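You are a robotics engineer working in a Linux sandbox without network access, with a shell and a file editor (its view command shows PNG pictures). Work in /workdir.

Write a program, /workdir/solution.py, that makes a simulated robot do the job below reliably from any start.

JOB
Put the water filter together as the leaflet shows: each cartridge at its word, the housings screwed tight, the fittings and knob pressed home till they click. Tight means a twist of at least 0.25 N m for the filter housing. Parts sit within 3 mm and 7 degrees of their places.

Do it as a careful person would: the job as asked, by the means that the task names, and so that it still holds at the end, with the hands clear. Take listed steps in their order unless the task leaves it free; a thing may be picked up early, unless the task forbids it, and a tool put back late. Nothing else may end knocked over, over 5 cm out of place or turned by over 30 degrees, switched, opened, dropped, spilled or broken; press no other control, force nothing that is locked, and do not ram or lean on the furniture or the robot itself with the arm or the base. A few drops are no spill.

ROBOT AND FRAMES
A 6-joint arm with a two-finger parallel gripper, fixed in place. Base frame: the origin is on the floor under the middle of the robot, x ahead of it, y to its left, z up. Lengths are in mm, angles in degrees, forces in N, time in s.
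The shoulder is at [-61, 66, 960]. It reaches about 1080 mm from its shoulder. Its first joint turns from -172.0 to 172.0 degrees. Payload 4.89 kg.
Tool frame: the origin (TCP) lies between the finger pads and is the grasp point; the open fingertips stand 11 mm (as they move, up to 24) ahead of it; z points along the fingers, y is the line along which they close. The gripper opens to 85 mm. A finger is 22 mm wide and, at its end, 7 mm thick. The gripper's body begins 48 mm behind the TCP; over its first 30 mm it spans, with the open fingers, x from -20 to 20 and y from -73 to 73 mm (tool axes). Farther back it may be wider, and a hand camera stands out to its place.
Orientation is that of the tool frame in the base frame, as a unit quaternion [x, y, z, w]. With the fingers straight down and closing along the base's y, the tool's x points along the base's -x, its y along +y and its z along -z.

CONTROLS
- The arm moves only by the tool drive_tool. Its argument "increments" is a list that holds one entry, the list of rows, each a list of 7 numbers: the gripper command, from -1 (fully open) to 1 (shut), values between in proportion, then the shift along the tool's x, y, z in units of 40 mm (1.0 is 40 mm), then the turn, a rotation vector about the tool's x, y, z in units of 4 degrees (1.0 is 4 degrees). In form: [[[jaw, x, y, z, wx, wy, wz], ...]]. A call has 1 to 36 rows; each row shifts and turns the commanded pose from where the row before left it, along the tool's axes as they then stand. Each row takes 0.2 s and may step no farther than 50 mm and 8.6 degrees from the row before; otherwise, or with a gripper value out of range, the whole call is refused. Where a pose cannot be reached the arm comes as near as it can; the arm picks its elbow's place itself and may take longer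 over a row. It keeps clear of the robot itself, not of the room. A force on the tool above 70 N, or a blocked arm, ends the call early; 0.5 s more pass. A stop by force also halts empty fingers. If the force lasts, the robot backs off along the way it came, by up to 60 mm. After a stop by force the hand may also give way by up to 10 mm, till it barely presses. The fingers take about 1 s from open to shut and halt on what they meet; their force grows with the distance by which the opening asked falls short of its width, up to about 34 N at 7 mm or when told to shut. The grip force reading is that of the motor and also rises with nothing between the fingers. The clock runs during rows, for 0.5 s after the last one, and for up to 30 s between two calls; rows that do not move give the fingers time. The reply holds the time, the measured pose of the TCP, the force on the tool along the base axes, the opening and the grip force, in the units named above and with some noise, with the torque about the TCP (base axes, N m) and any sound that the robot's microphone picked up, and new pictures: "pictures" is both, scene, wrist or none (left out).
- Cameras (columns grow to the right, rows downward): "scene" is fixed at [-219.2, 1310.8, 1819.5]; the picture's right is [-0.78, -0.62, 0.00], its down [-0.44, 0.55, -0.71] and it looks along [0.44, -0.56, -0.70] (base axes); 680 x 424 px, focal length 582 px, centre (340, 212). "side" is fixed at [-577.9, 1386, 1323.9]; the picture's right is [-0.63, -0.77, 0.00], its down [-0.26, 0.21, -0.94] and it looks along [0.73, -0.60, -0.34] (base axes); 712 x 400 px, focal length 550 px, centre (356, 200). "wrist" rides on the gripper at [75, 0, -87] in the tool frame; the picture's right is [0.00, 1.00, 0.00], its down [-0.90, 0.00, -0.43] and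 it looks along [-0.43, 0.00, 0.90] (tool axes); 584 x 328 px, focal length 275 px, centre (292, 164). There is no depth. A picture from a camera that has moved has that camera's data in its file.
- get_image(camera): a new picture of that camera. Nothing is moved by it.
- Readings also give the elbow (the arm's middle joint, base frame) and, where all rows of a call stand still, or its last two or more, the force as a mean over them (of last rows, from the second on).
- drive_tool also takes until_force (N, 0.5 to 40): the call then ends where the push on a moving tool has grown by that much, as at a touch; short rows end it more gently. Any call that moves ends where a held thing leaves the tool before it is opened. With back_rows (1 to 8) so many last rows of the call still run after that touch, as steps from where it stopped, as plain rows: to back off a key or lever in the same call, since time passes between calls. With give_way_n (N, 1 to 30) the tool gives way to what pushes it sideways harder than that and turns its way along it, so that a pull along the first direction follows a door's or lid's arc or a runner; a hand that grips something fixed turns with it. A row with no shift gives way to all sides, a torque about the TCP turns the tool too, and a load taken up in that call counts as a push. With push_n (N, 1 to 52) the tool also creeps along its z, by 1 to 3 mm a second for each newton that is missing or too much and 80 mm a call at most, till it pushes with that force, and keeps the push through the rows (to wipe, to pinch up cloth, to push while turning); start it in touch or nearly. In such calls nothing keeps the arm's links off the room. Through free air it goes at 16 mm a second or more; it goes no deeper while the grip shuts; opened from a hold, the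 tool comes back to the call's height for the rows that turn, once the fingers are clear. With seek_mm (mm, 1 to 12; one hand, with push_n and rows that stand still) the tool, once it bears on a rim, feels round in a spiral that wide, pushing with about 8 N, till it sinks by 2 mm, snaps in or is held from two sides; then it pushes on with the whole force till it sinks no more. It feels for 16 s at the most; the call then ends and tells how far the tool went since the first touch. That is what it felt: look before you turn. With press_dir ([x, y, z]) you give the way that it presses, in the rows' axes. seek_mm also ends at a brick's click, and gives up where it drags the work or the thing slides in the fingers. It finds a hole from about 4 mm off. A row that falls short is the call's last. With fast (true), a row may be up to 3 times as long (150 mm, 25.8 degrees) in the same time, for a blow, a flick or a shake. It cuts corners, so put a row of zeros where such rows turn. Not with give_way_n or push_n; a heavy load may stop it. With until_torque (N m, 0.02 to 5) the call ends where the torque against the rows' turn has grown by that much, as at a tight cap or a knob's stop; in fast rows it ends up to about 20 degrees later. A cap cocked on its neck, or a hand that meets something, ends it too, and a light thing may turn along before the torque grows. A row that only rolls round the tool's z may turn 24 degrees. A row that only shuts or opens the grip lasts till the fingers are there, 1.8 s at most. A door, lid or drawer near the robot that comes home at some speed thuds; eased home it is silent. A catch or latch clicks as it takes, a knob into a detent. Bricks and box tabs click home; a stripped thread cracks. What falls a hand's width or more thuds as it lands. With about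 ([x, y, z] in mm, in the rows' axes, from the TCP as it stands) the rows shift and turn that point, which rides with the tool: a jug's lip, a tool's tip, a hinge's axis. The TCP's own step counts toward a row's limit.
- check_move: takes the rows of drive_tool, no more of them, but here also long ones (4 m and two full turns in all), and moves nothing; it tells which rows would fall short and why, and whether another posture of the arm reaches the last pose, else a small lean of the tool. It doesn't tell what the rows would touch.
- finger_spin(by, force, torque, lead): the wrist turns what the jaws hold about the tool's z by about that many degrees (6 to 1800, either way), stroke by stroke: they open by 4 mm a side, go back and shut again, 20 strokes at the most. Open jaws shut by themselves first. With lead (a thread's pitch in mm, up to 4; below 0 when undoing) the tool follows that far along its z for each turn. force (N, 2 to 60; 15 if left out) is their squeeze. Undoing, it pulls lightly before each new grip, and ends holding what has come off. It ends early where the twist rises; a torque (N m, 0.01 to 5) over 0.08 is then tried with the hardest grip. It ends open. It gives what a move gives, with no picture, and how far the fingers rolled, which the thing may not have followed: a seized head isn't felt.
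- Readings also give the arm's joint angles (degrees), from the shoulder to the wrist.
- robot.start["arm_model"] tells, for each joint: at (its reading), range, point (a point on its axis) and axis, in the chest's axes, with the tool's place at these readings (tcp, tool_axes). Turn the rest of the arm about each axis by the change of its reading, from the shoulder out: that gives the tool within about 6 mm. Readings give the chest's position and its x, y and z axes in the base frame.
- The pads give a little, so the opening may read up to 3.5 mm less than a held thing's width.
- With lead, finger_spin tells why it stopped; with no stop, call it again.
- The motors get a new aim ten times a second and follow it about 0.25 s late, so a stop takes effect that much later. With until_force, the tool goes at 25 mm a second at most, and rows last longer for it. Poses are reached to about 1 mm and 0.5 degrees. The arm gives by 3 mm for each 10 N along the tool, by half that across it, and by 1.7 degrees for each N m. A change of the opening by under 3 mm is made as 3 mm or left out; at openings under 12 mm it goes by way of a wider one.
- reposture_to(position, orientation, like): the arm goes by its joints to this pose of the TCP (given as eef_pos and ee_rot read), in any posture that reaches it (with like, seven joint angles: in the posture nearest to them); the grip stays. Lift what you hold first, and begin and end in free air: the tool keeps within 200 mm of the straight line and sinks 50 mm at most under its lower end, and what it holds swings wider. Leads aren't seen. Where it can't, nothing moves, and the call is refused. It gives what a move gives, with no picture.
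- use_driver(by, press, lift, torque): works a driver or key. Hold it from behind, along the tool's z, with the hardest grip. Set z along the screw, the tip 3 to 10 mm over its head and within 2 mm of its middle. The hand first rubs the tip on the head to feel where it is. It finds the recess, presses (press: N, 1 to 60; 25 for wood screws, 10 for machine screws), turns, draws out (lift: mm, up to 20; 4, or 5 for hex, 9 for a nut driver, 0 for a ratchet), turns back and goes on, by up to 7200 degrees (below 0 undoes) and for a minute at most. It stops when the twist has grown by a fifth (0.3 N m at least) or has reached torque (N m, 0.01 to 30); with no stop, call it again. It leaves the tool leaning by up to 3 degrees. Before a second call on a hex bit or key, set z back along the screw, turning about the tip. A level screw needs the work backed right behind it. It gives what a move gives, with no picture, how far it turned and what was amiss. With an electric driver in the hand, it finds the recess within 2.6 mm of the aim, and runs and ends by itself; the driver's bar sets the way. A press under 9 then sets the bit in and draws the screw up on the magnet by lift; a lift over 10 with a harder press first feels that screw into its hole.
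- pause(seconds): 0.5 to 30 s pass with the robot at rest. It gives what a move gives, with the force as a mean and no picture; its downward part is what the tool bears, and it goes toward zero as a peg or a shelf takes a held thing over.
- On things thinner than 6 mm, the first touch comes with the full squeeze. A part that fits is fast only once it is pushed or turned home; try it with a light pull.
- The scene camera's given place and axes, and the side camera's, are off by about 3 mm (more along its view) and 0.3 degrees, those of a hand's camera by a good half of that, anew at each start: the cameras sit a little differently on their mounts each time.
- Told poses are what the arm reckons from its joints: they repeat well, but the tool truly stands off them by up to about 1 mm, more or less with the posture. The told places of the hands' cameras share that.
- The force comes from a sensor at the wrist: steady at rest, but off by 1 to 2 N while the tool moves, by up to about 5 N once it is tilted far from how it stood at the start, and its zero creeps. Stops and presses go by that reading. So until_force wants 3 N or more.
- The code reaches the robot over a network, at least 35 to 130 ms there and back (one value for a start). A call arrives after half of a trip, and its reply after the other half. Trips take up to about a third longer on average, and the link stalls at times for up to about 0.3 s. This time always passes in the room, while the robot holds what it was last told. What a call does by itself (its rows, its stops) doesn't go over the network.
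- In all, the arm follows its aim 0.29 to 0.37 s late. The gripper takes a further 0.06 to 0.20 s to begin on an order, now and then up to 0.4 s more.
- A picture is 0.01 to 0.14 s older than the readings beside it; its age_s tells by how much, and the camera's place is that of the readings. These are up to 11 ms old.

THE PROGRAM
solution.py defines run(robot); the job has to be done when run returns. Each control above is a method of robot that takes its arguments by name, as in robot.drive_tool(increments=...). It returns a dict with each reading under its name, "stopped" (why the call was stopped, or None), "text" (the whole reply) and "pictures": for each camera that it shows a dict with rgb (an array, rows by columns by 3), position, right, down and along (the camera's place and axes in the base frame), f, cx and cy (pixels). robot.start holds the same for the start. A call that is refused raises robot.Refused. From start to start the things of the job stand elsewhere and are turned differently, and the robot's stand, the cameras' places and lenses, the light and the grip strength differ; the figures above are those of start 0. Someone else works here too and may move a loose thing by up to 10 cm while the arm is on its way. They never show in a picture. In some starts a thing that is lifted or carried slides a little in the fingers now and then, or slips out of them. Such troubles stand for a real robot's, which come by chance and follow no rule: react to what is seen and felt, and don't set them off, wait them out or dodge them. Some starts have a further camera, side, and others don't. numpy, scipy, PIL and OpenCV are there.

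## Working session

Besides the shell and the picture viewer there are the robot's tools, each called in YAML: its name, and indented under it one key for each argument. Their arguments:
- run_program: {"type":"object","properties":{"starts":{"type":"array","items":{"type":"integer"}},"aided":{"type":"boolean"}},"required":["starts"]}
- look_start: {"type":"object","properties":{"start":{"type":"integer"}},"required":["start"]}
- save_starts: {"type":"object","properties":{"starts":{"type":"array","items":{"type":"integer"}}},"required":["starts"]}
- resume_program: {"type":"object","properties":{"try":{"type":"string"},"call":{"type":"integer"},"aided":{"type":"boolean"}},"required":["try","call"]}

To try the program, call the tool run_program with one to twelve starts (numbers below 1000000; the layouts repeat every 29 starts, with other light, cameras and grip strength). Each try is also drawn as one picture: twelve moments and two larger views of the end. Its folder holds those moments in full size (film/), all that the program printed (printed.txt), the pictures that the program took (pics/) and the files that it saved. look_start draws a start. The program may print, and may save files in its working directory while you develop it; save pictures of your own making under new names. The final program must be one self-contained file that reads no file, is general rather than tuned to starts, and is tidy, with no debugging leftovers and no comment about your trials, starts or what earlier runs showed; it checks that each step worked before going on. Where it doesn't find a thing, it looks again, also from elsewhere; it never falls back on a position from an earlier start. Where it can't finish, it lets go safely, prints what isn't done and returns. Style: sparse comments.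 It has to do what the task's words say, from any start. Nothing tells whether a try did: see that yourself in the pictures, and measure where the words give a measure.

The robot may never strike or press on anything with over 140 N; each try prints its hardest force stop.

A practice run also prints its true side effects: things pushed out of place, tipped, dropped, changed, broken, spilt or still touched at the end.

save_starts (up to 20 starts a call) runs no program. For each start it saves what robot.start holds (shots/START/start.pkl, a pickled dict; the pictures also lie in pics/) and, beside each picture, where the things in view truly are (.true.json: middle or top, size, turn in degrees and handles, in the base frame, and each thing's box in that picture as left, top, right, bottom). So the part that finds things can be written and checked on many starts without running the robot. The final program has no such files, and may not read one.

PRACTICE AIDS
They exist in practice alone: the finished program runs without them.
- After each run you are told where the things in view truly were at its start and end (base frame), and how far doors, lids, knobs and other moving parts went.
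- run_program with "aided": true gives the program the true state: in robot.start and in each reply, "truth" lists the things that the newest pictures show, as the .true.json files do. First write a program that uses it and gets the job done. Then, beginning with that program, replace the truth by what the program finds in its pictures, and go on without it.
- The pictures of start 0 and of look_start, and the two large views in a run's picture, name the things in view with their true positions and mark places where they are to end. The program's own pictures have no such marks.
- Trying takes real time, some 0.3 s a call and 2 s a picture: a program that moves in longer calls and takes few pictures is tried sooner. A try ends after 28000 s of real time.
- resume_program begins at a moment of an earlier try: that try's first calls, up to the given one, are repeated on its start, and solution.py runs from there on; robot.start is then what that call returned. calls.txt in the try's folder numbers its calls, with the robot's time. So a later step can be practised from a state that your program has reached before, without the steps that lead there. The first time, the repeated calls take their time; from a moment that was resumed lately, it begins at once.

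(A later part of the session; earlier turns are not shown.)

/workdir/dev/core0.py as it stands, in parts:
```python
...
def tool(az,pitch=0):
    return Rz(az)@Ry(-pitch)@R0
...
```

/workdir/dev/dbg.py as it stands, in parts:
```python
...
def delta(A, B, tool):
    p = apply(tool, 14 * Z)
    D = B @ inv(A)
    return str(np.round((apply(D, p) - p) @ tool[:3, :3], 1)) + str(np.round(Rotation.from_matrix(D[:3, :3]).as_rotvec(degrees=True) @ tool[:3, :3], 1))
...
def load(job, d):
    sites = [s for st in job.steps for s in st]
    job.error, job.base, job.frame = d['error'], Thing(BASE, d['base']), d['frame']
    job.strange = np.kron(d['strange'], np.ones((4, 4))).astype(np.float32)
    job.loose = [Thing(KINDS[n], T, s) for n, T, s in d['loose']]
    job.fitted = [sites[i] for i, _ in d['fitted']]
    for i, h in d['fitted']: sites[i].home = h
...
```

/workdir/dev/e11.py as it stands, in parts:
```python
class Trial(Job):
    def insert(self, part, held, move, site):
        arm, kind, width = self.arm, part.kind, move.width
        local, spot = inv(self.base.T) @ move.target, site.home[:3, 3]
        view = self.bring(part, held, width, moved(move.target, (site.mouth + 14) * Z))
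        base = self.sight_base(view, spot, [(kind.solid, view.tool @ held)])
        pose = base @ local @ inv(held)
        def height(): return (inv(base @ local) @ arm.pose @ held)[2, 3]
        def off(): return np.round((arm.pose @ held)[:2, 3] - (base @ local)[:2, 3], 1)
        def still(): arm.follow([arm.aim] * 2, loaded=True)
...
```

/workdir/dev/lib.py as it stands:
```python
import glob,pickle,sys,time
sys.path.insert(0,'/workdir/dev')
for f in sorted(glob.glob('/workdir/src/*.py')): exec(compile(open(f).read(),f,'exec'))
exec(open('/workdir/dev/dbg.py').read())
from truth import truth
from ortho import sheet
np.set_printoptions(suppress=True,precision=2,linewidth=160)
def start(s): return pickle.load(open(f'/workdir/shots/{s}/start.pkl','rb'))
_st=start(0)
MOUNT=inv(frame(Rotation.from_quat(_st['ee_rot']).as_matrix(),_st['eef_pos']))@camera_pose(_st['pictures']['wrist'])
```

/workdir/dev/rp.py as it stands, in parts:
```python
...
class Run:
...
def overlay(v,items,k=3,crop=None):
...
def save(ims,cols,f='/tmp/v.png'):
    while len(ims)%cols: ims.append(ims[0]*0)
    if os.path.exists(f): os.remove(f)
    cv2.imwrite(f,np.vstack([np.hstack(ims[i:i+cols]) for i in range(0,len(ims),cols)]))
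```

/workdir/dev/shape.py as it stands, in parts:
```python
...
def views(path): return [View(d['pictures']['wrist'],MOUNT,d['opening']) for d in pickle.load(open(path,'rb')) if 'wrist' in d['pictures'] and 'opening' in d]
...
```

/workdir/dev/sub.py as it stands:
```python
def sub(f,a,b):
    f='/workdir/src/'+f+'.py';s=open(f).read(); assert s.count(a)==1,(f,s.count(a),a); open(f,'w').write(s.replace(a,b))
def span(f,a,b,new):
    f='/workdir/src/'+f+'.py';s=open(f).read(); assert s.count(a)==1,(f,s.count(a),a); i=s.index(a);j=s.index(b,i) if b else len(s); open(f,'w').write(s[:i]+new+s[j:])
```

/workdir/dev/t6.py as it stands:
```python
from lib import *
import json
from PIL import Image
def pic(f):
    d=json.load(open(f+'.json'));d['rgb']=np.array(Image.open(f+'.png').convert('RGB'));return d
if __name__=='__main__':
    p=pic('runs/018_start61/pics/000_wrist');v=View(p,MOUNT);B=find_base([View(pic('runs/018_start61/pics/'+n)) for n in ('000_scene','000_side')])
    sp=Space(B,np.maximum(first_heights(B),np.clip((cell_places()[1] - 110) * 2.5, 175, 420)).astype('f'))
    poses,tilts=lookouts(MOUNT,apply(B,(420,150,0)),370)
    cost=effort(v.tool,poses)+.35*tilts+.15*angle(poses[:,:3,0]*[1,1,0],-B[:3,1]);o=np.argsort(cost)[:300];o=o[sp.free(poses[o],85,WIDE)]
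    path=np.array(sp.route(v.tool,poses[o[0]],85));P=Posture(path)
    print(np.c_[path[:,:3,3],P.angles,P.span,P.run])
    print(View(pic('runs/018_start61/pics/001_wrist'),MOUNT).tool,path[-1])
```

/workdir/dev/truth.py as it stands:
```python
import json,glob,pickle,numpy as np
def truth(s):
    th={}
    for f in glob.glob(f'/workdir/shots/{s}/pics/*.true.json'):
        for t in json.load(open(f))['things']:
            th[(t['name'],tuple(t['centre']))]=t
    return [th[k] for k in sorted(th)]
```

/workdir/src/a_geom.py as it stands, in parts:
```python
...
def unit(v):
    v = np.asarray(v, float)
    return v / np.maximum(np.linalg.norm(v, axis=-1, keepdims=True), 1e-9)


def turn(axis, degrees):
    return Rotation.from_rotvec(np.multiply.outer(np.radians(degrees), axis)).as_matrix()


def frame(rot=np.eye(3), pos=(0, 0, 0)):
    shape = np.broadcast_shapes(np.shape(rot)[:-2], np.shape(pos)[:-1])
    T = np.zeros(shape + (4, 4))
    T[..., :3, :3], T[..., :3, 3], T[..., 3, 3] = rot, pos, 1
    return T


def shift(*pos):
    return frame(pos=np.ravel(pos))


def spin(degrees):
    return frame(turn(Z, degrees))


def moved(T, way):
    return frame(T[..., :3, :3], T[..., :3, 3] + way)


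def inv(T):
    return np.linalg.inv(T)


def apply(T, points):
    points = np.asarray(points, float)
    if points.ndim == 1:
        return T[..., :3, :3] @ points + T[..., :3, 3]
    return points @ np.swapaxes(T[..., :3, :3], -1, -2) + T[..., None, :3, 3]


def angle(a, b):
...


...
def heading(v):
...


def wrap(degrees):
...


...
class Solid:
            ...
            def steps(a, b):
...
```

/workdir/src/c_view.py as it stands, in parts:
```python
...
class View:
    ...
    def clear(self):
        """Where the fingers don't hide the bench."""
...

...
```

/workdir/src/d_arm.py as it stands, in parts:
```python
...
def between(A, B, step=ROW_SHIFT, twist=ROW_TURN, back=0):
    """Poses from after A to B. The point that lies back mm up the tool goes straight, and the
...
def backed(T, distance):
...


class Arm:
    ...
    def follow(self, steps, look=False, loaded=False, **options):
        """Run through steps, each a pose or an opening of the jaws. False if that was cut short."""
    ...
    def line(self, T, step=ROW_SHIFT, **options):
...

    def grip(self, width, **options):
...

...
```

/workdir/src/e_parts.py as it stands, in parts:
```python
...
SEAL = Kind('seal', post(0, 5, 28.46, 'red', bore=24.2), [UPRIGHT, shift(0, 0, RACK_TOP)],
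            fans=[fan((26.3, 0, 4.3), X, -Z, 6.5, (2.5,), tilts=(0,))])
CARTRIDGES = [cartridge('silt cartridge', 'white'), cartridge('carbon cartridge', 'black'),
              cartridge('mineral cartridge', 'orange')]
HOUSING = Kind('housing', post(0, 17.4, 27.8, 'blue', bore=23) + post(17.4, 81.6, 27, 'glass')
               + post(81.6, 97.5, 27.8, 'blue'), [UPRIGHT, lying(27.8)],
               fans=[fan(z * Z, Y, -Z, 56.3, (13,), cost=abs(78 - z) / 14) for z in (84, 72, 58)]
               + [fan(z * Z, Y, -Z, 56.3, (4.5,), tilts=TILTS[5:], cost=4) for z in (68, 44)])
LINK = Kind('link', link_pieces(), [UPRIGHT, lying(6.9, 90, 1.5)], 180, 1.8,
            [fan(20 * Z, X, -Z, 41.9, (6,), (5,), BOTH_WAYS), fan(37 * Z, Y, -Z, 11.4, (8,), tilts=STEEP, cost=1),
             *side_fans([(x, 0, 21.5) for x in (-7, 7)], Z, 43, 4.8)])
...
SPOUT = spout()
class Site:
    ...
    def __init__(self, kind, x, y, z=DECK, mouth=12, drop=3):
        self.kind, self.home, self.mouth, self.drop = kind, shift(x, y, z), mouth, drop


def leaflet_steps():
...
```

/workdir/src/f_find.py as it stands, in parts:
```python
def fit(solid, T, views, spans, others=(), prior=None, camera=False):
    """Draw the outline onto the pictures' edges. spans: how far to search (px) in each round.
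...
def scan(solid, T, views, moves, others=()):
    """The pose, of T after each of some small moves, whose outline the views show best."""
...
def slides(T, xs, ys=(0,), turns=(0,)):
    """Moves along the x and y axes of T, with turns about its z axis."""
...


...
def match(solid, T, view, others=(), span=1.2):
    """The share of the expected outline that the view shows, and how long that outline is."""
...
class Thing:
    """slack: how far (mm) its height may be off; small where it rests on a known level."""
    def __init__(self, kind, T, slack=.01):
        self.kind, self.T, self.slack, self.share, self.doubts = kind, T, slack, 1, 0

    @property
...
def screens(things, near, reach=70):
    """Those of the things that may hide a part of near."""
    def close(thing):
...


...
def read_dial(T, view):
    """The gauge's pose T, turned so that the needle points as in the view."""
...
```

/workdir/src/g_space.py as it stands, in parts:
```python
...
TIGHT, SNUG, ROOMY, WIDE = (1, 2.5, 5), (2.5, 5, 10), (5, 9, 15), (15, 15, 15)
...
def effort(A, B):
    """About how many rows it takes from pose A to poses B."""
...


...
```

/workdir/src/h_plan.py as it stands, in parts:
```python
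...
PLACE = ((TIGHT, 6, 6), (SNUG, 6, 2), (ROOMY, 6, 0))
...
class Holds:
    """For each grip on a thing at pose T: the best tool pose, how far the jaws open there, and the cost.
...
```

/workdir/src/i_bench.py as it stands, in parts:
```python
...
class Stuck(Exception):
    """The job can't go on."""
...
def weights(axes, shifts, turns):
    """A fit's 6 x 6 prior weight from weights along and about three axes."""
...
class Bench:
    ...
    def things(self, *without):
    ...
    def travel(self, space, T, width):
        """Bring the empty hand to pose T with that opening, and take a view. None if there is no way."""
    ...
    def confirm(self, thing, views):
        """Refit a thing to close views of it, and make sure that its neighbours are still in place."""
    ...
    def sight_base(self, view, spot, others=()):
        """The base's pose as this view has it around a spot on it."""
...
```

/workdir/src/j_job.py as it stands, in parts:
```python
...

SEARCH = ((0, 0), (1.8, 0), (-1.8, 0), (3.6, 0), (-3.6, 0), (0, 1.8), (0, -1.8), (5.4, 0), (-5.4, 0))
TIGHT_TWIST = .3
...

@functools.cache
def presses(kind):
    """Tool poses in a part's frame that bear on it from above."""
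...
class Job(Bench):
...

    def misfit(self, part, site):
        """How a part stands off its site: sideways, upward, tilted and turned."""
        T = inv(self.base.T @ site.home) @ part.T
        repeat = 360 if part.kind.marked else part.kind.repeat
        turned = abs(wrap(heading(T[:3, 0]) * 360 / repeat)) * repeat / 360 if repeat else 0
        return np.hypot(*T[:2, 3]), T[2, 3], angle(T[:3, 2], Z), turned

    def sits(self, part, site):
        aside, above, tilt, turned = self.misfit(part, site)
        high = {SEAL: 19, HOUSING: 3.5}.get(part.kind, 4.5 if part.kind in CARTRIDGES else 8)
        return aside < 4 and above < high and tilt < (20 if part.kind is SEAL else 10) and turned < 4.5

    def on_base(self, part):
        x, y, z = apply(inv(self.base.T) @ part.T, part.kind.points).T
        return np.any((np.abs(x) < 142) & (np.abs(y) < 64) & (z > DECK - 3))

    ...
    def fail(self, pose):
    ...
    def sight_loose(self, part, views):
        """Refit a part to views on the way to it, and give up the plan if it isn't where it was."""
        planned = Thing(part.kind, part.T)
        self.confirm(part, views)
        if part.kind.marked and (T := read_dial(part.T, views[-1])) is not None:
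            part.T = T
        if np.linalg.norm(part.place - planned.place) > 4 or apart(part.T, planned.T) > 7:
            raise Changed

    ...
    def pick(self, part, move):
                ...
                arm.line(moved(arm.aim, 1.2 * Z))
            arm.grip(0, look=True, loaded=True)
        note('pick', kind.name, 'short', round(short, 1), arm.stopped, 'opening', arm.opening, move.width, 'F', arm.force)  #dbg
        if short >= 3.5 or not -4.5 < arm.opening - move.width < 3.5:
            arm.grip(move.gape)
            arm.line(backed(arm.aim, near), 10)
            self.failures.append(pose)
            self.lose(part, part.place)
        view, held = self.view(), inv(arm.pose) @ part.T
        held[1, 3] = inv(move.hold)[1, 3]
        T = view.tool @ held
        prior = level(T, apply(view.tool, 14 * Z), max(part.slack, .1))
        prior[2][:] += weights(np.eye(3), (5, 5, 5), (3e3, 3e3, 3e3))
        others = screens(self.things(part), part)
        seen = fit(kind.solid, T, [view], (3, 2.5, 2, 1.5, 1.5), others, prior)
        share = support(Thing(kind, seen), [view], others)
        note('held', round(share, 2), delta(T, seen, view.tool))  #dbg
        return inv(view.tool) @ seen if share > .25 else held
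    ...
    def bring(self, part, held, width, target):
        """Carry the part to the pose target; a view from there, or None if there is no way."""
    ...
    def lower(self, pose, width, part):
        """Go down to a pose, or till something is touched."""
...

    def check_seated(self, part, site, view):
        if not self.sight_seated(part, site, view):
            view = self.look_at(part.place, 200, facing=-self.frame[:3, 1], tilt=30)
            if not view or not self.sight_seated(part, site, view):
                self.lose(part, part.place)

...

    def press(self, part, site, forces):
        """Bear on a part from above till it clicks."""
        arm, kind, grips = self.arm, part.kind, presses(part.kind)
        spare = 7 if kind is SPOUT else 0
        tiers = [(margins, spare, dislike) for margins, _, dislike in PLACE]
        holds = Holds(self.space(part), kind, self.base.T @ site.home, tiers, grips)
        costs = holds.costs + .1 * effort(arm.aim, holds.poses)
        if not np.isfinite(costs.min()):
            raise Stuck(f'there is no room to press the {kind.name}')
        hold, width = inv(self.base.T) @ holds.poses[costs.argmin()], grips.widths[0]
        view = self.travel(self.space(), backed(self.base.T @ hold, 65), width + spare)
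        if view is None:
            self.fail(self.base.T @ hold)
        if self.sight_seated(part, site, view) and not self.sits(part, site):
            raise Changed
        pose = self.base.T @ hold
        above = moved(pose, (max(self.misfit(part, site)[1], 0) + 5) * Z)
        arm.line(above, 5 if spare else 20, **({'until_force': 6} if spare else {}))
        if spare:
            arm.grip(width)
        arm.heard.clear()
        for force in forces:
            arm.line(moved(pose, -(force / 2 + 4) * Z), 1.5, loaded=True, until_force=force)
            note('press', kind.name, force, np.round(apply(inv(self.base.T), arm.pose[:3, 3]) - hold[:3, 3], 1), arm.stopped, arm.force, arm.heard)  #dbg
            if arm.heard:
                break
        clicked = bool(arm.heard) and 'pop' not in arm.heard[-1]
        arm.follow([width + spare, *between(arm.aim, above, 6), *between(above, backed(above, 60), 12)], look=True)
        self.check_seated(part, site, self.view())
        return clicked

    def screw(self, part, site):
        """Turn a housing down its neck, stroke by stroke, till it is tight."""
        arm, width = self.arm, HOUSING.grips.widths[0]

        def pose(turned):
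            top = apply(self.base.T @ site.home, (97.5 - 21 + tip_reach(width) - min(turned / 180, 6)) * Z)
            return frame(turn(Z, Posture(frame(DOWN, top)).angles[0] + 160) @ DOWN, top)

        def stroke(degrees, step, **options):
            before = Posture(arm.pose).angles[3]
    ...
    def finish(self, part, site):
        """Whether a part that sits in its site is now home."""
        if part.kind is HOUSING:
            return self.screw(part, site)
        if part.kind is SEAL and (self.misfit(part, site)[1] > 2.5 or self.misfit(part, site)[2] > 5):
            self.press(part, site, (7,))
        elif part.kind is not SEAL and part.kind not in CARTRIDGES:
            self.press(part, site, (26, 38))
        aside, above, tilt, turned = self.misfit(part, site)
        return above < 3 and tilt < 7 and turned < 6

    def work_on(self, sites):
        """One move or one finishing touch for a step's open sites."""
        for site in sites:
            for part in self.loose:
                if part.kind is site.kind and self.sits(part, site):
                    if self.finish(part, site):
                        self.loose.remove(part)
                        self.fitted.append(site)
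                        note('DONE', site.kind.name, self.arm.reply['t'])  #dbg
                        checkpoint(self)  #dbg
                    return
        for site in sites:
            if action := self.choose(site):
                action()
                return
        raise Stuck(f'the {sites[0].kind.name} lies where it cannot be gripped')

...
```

```bash
cd /workdir/dev; python - <<'E'
from sub import *
span('j_job',"SEARCH = ","@functools.cache\ndef presses",'''SEARCH = ((0, 0), (3, 0), (-3, 0), (0, 2.8), (0, -2.8), (0, 0), (6, 0), (-6, 0), (9, 0), (-9, 0))
TIGHT_TWIST = .3


def pinch(kind, held):
    """The point of the tool's frame about which a held part can pivot between the pads."""
    points = apply(held, kind.points)
    between_pads = points[(np.abs(points[:, 0]) < 11.5) & (np.abs(points[:, 2] - 4) < 20.5)]
    if not len(between_pads):
        return 14 * Z
    spread = np.abs(between_pads[:, 1])
    return between_pads[spread > spread.max() - 1].mean(0) * [1, 0, 1]


def sight_load(kind, held, view, others=()):
    """A held part's pose in the tool's frame, as a view shows it; it may have slid between the pads."""
    closing, pivot = view.tool[:3, 1], apply(view.tool, pinch(kind, held))
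    ray = unit(pivot - view.eye)
    cross = np.cross(ray, closing)
    firm = weights(np.column_stack([ray, closing, cross]), (60, 20, 4), (4e3, 2e4, 4e3))

    def fitted(T):
        T = fit(kind.solid, T, [view], (2.5, 2, 1.5, 1.5), others, (T, pivot, firm))
        share, length = match(kind.solid, T, view, others)
        return share * min(length, 40) / 40, T

    share, T = fitted(view.tool @ held)
    # A slide along the line of sight doesn't show, so it is taken to be downward.
    way = unit(Z - closing * closing[2])
    way = way if abs(way @ cross) > .45 else cross
    pads = frame(np.column_stack([way, np.cross(closing, way), closing]), pivot)
    turns, play = (np.arange(-20, 21, 1.), (-3, -1.5, 0, 1.5, 3)) if kind.radius > 27 else ((0,), (0,))
    slid = scan(kind.solid, view.tool @ held, [view], slides(pads, np.arange(-14, 14.1, .8), play, turns), others)
    slid_share, slid = fitted(fitted(slid)[1])
    note('load', kind.name, round(share, 2), delta(view.tool @ held, T, view.tool), 'slid', round(slid_share, 2), delta(view.tool @ held, slid, view.tool), 'SLID' * (slid_share > max(1.2 * share + .04, .25)))  #dbg
    if slid_share > max(1.2 * share + .04, .25):
        T = slid
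    elif share < .15:
        return held
    return inv(view.tool) @ T


def leanings(T, turns):
    """Moves that turn a part about its stem and let it lean as far as a port allows."""
    x, y = (a.ravel() for a in np.mgrid[-7:7.1:.7, -7:7.1:.7])
    leans = Rotation.from_rotvec(np.column_stack([x, y, 0 * x])[np.hypot(x, y) < 7.3], degrees=True).as_matrix()
    pivot = T @ shift(0, 0, 8)
    return (pivot @ frame(leans)[:, None] @ spin(turns) @ inv(pivot)).reshape(-1, 4, 4)


''')
span('j_job',"    def misfit(","    def on_base",'''    def misfit(self, part, site):
        """How a part stands off its site: sideways, upward, tilted and turned."""
        T = inv(self.base.T @ site.home) @ part.T
        repeat = 360 if part.kind.marked else part.kind.repeat
        turned = wrap(heading(T[:3, 0]) * 360 / repeat) * repeat / 360 if repeat else 0
        return np.hypot(*T[:2, 3]), T[2, 3], angle(T[:3, 2], Z), turned

    def sits(self, part, site):
        aside, above, tilt, turned = self.misfit(part, site)
        high = {SEAL: 19, HOUSING: 3.5}.get(part.kind, 4.5 if part.kind in CARTRIDGES else 8)
        return (aside < 4 and above < high and tilt < (20 if part.kind is SEAL else 10)
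                and abs(turned) < (20 if part.kind is SPOUT else 4.5))

''')
sub('j_job','''        self.confirm(part, views)
        if part.kind.marked and''','''        if part.site is None:
            self.confirm(part, views)
        elif not self.sight_seated(part, part.site, views[-1]):
            self.check_seated(part, part.site, views[-1])
            part.site = None
            raise Changed
        if part.kind.marked and''')
sub('j_job',"""        view, held = self.view(), inv(arm.pose) @ part.T
""","""        view, held, part.site = self.view(), inv(arm.pose) @ part.T, None
""")
sub('f_find',"""        self.kind, self.T, self.slack, self.share, self.doubts = kind, T, slack, 1, 0
""","""        self.kind, self.T, self.slack = kind, T, slack
        self.share, self.doubts, self.site = 1, 0, None
""")
span('j_job',"    def insert(","    def check_seated",'''    def enter(self, part, width, home, drop):
        """Lower a held part towards the tool pose home, feeling its way down a chamfer. Whether it went in."""
        arm, free = self.arm, self.arm.force
        for _ in range(5):
            self.lower(moved(home, (drop - 3.5) * Z), width, part)
            height = arm.pose[2, 3] - home[2, 3]
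            if height < drop + 3.5:
                note('in', round(height, 1), arm.stopped, arm.force - free, arm.heard)  #dbg
                return True
            arm.follow([moved(arm.aim, -3.2 * Z)] * 3, loaded=True)
            push, sunk = (arm.force - free) * [1, 1, 0], height - (arm.pose[2, 3] - home[2, 3])
            note('feel', round(height, 1), 'sunk', round(sunk, 1), arm.force - free)  #dbg
            if np.linalg.norm(push) < 2 and sunk < 1:
                break
            home = moved(home, unit(push) * min(np.linalg.norm(push) / 3, 1.1))
            arm.line(moved(home, (height - sunk - 1) * Z), loaded=True)
        return False

    def insert(self, part, held, move, site):
        """Bring a held part down into its site; its pose in the hand then, or None if it won't go."""
        arm, kind, width = self.arm, part.kind, move.width
        local, spot = inv(self.base.T) @ move.target, site.home[:3, 3]
        view = self.bring(part, held, width, moved(move.target, (site.mouth + 14) * Z))
        for along, aside in SEARCH:
            if view is None:
                return None
            held = sight_load(kind, held, view)
            base = self.sight_base(view, spot, [(kind.solid, view.tool @ held)])
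            if base is None:
                self.base_lost = True
                return None
            home = base @ local @ inv(held)
            if not self.space(part).free(moved(home, (site.drop + 3) * Z), width + 5, TIGHT, 0)[0]:
                note('no room')  #dbg
                return None
            sideways = unit(home[:3, 1] * [1, 1, 0])
            home = moved(home, aside * sideways + along * np.cross(sideways, Z))
            note('insert', kind.name, along, aside)  #dbg
            arm.line(moved(home, (site.mouth + 6) * Z), 10)
            if self.enter(part, width, home, site.drop):
                return held
            arm.line(moved(arm.aim, max(home[2, 3] + site.mouth + 9 - arm.aim[2, 3], 7) * Z), 6, look=True, loaded=True)
            view = self.view()
        return None

    def sight_seated(self, part, site, view):
        """Refit a part that should be in its site; whether it shows there."""
        kind, others = part.kind, screens(self.things(part), part)
        base = self.sight_base(view, site.home[:3, 3], [(kind.solid, part.T)])
        base = self.base.T if base is None else base
        T = frame(turn(Z, heading(part.T[:3, 0])), apply(base, site.home[:3, 3]))
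        if kind is SPOUT:
            T = moved(T, Z)
            moves = leanings(T, np.arange(-15, 16, 3))
        else:
            moves = moved(np.eye(4), np.outer(np.arange(-1, min(site.mouth, 18), .7), Z))
        T = scan(kind.solid, T, [view], moves, others)
        firm = weights(np.eye(3), (40, 40, 40 if kind is SPOUT else 3), (1e4, 1e4, 30))
        T = fit(kind.solid, T, [view], (3, 2.5, 2, 1.5, 1.5), others, (T, T[:3, 3], firm))
        if kind.marked and (dial := read_dial(T, view)) is not None:
            T = dial
        share, length = match(kind.solid, T, view, others)
        note('seated', kind.name, round(share, 2), length, np.round(self.misfit(Thing(kind, self.base.T @ inv(base) @ T), site), 1))  #dbg
        if share < .25 or length < 20:
            return False
        part.T, part.slack, part.site = self.base.T @ inv(base) @ T, 1, site
        return True

''')
span('j_job',"    def press(","    def screw(",'''    def press(self, part, site, forces):
        """Bear on a part from above till it clicks. The spout is held by its tube and set straight first."""
        arm, kind, grips = self.arm, part.kind, presses(part.kind)
        spare, turned = (12, self.misfit(part, site)[3]) if kind is SPOUT else (0, 0)
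        space, home = self.space(part), self.base.T @ site.home
        tiers = [(margins, spare, dislike) for margins, _, dislike in PLACE]
        holds = Holds(space, kind, home @ spin(turned), tiers, grips)
        costs = holds.costs + .1 * effort(arm.aim, holds.poses)
        if turned:
            costs += Holds(space, kind, home, tiers, grips).costs
        if not np.isfinite(costs.min()):
            raise Stuck(f'there is no room to press the {kind.name}')
        pose, width = holds.poses[costs.argmin()], grips.widths[0]
        view = self.travel(self.space(), backed(pose, 65), width + spare)
        if view is None:
            self.fail(pose)
        if self.sight_seated(part, site, view) and not self.sits(part, site):
            raise Changed
        pose, home = self.base.T @ site.home @ inv(home) @ pose, self.base.T @ site.home
        lift = (max(self.misfit(part, site)[1], 0) + 5) * Z
        arm.line(moved(pose, lift), 5 if spare else 20, **({'until_force': 6} if spare else {}))
        if spare:
            arm.grip(0, look=True, loaded=True)
            self.sight_seated(part, site, self.view())
            lean = (apply(home, 38 * Z) - apply(part.T, 38 * Z)) * [1, 1, 0]
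            pose = home @ spin(-self.misfit(part, site)[3]) @ inv(home) @ moved(pose, lean)
            arm.line(moved(pose, lift), loaded=True)
            part.T = home
        arm.heard.clear()
        for force in forces:
            arm.line(moved(pose, -(force / 2 + 4) * Z), 1.5, loaded=True, until_force=force)
            note('press', kind.name, force, np.round(arm.pose[:3, 3] - pose[:3, 3], 1), arm.stopped, arm.force, arm.heard)  #dbg
            if arm.heard:
                break
        clicked = bool(arm.heard) and 'pop' not in arm.heard[-1]
        above = moved(pose, lift)
        arm.follow([width + spare, *between(arm.aim, above, 6), *between(above, backed(above, 60), 12)], look=True)
        self.check_seated(part, site, self.view())
        return clicked

''')
span('j_job',"        elif part.kind is not SEAL and part.kind not in","    def work_on",'''        elif part.kind is LINK:
            self.press(part, site, (34,))
        elif part.kind is not SEAL and part.kind not in CARTRIDGES:
            site.clicked = self.press(part, site, (26, 38, 46)) or site.clicked
            site.presses += 1
            if not site.clicked and site.presses < 3:
                return False
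        aside, above, tilt, turned = self.misfit(part, site)
        return above < 3 and tilt < 7 and abs(turned) < 6

''')
sub('e_parts',"""        self.kind, self.home, self.mouth, self.drop = kind, shift(x, y, z), mouth, drop
""","""        self.kind, self.home, self.mouth, self.drop = kind, shift(x, y, z), mouth, drop
        self.presses, self.clicked = 0, False
""")
E
cat > q2.py <<'E'
from rp import *
note=print
import lib
lib.note=print
class A: pass
def job_of(r):
    j=Job.__new__(Job); j.steps=leaflet_steps(); j.failures=[]; j.cover=0; load(j,r.st); return j
if __name__=='__main__':
  ims=[]
  for st,idx,yaw in ((73,(157,158,159,160,162),0),):
    r=Run('023',st,15); j=job_of(r); site=j.steps[-1][0]
    part=[t for t in j.loose if t.kind is SPOUT][0]; 
    for i in idx:
        part.T=j.base.T@site.home@spin(yaw); t=time.time(); v=r.view(i,9 if i==157 else 27)
        j.sight_seated(part,site,v); print(i,round(time.time()-t,2),(inv(j.base.T)@part.T)[:3,2])
  for st in (63,66):
    r=Run('023',st,15); j=job_of(r); site=j.steps[-1][0]
    part=[t for t in j.loose if t.kind is SPOUT][0]
    k=[n for n,l in enumerate(r.log) if l.startswith('seated spout')][0]
    i0=int([l for l in r.log[:k] if l.startswith('view')][-1].split()[1])
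    for i in range(i0,i0+4):
        part.T=j.base.T@site.home@spin(-45 if st==66 else 0); v=r.view(i,27)
        j.sight_seated(part,site,v); print(i,(inv(j.base.T)@part.T)[:3,2]); ims.append(overlay(v,[(SPOUT.solid,part.T,(0,0,255))],2,(400,400)))
  save(ims,4)
E
OMP_NUM_THREADS=1 python q2.py | grep -v ^base
```

```text
seated spout 0.36 100 [  0.9   1.1   6.7 -15.4]
157 0.61 [-0.11  0.04  0.99]
seated spout 0.59 155 [ 0.7  1.1  5.9 -1.3]
158 0.83 [-0.07 -0.08  0.99]
seated spout 0.61 146 [ 0.9  1.1  6.4 -1. ]
159 0.58 [-0.07 -0.09  0.99]
seated spout 0.39 74 [  0.7   1.    4.9 -11.1]
160 0.48 [ 0.   -0.08  1.  ]
seated spout 0.62 117 [ 0.8  1.   6.2 -1.5]
162 0.55 [-0.07 -0.08  0.99]
seated spout 0.5 163 [0.7 1.1 5.7 0.8]
293 [-0.05 -0.08  1.  ]
seated spout 0.59 147 [ 0.8  1.1  5.5 -4.8]
294 [-0.07 -0.07  1.  ]
seated spout 0.64 133 [ 0.8  1.1  5.7 -3.8]
295 [-0.08 -0.07  1.  ]
seated spout 0.65 140 [ 0.8  1.   5.6 -3. ]
296 [-0.08 -0.06  1.  ]
seated spout 0.39 146 [  0.7   1.1   5.7 -38.9]
154 [-0.02 -0.1   1.  ]
seated spout 0.39 69 [  0.8   1.    5.7 -34.6]
155 [-0.06 -0.08  1.  ]
seated spout 0.58 75 [  0.6   1.    4.8 -53.8]
156 [ 0.03 -0.08  1.  ]
seated spout 0.55 125 [  0.8   1.    6.1 -40. ]
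157 [-0.03 -0.1   0.99]
```

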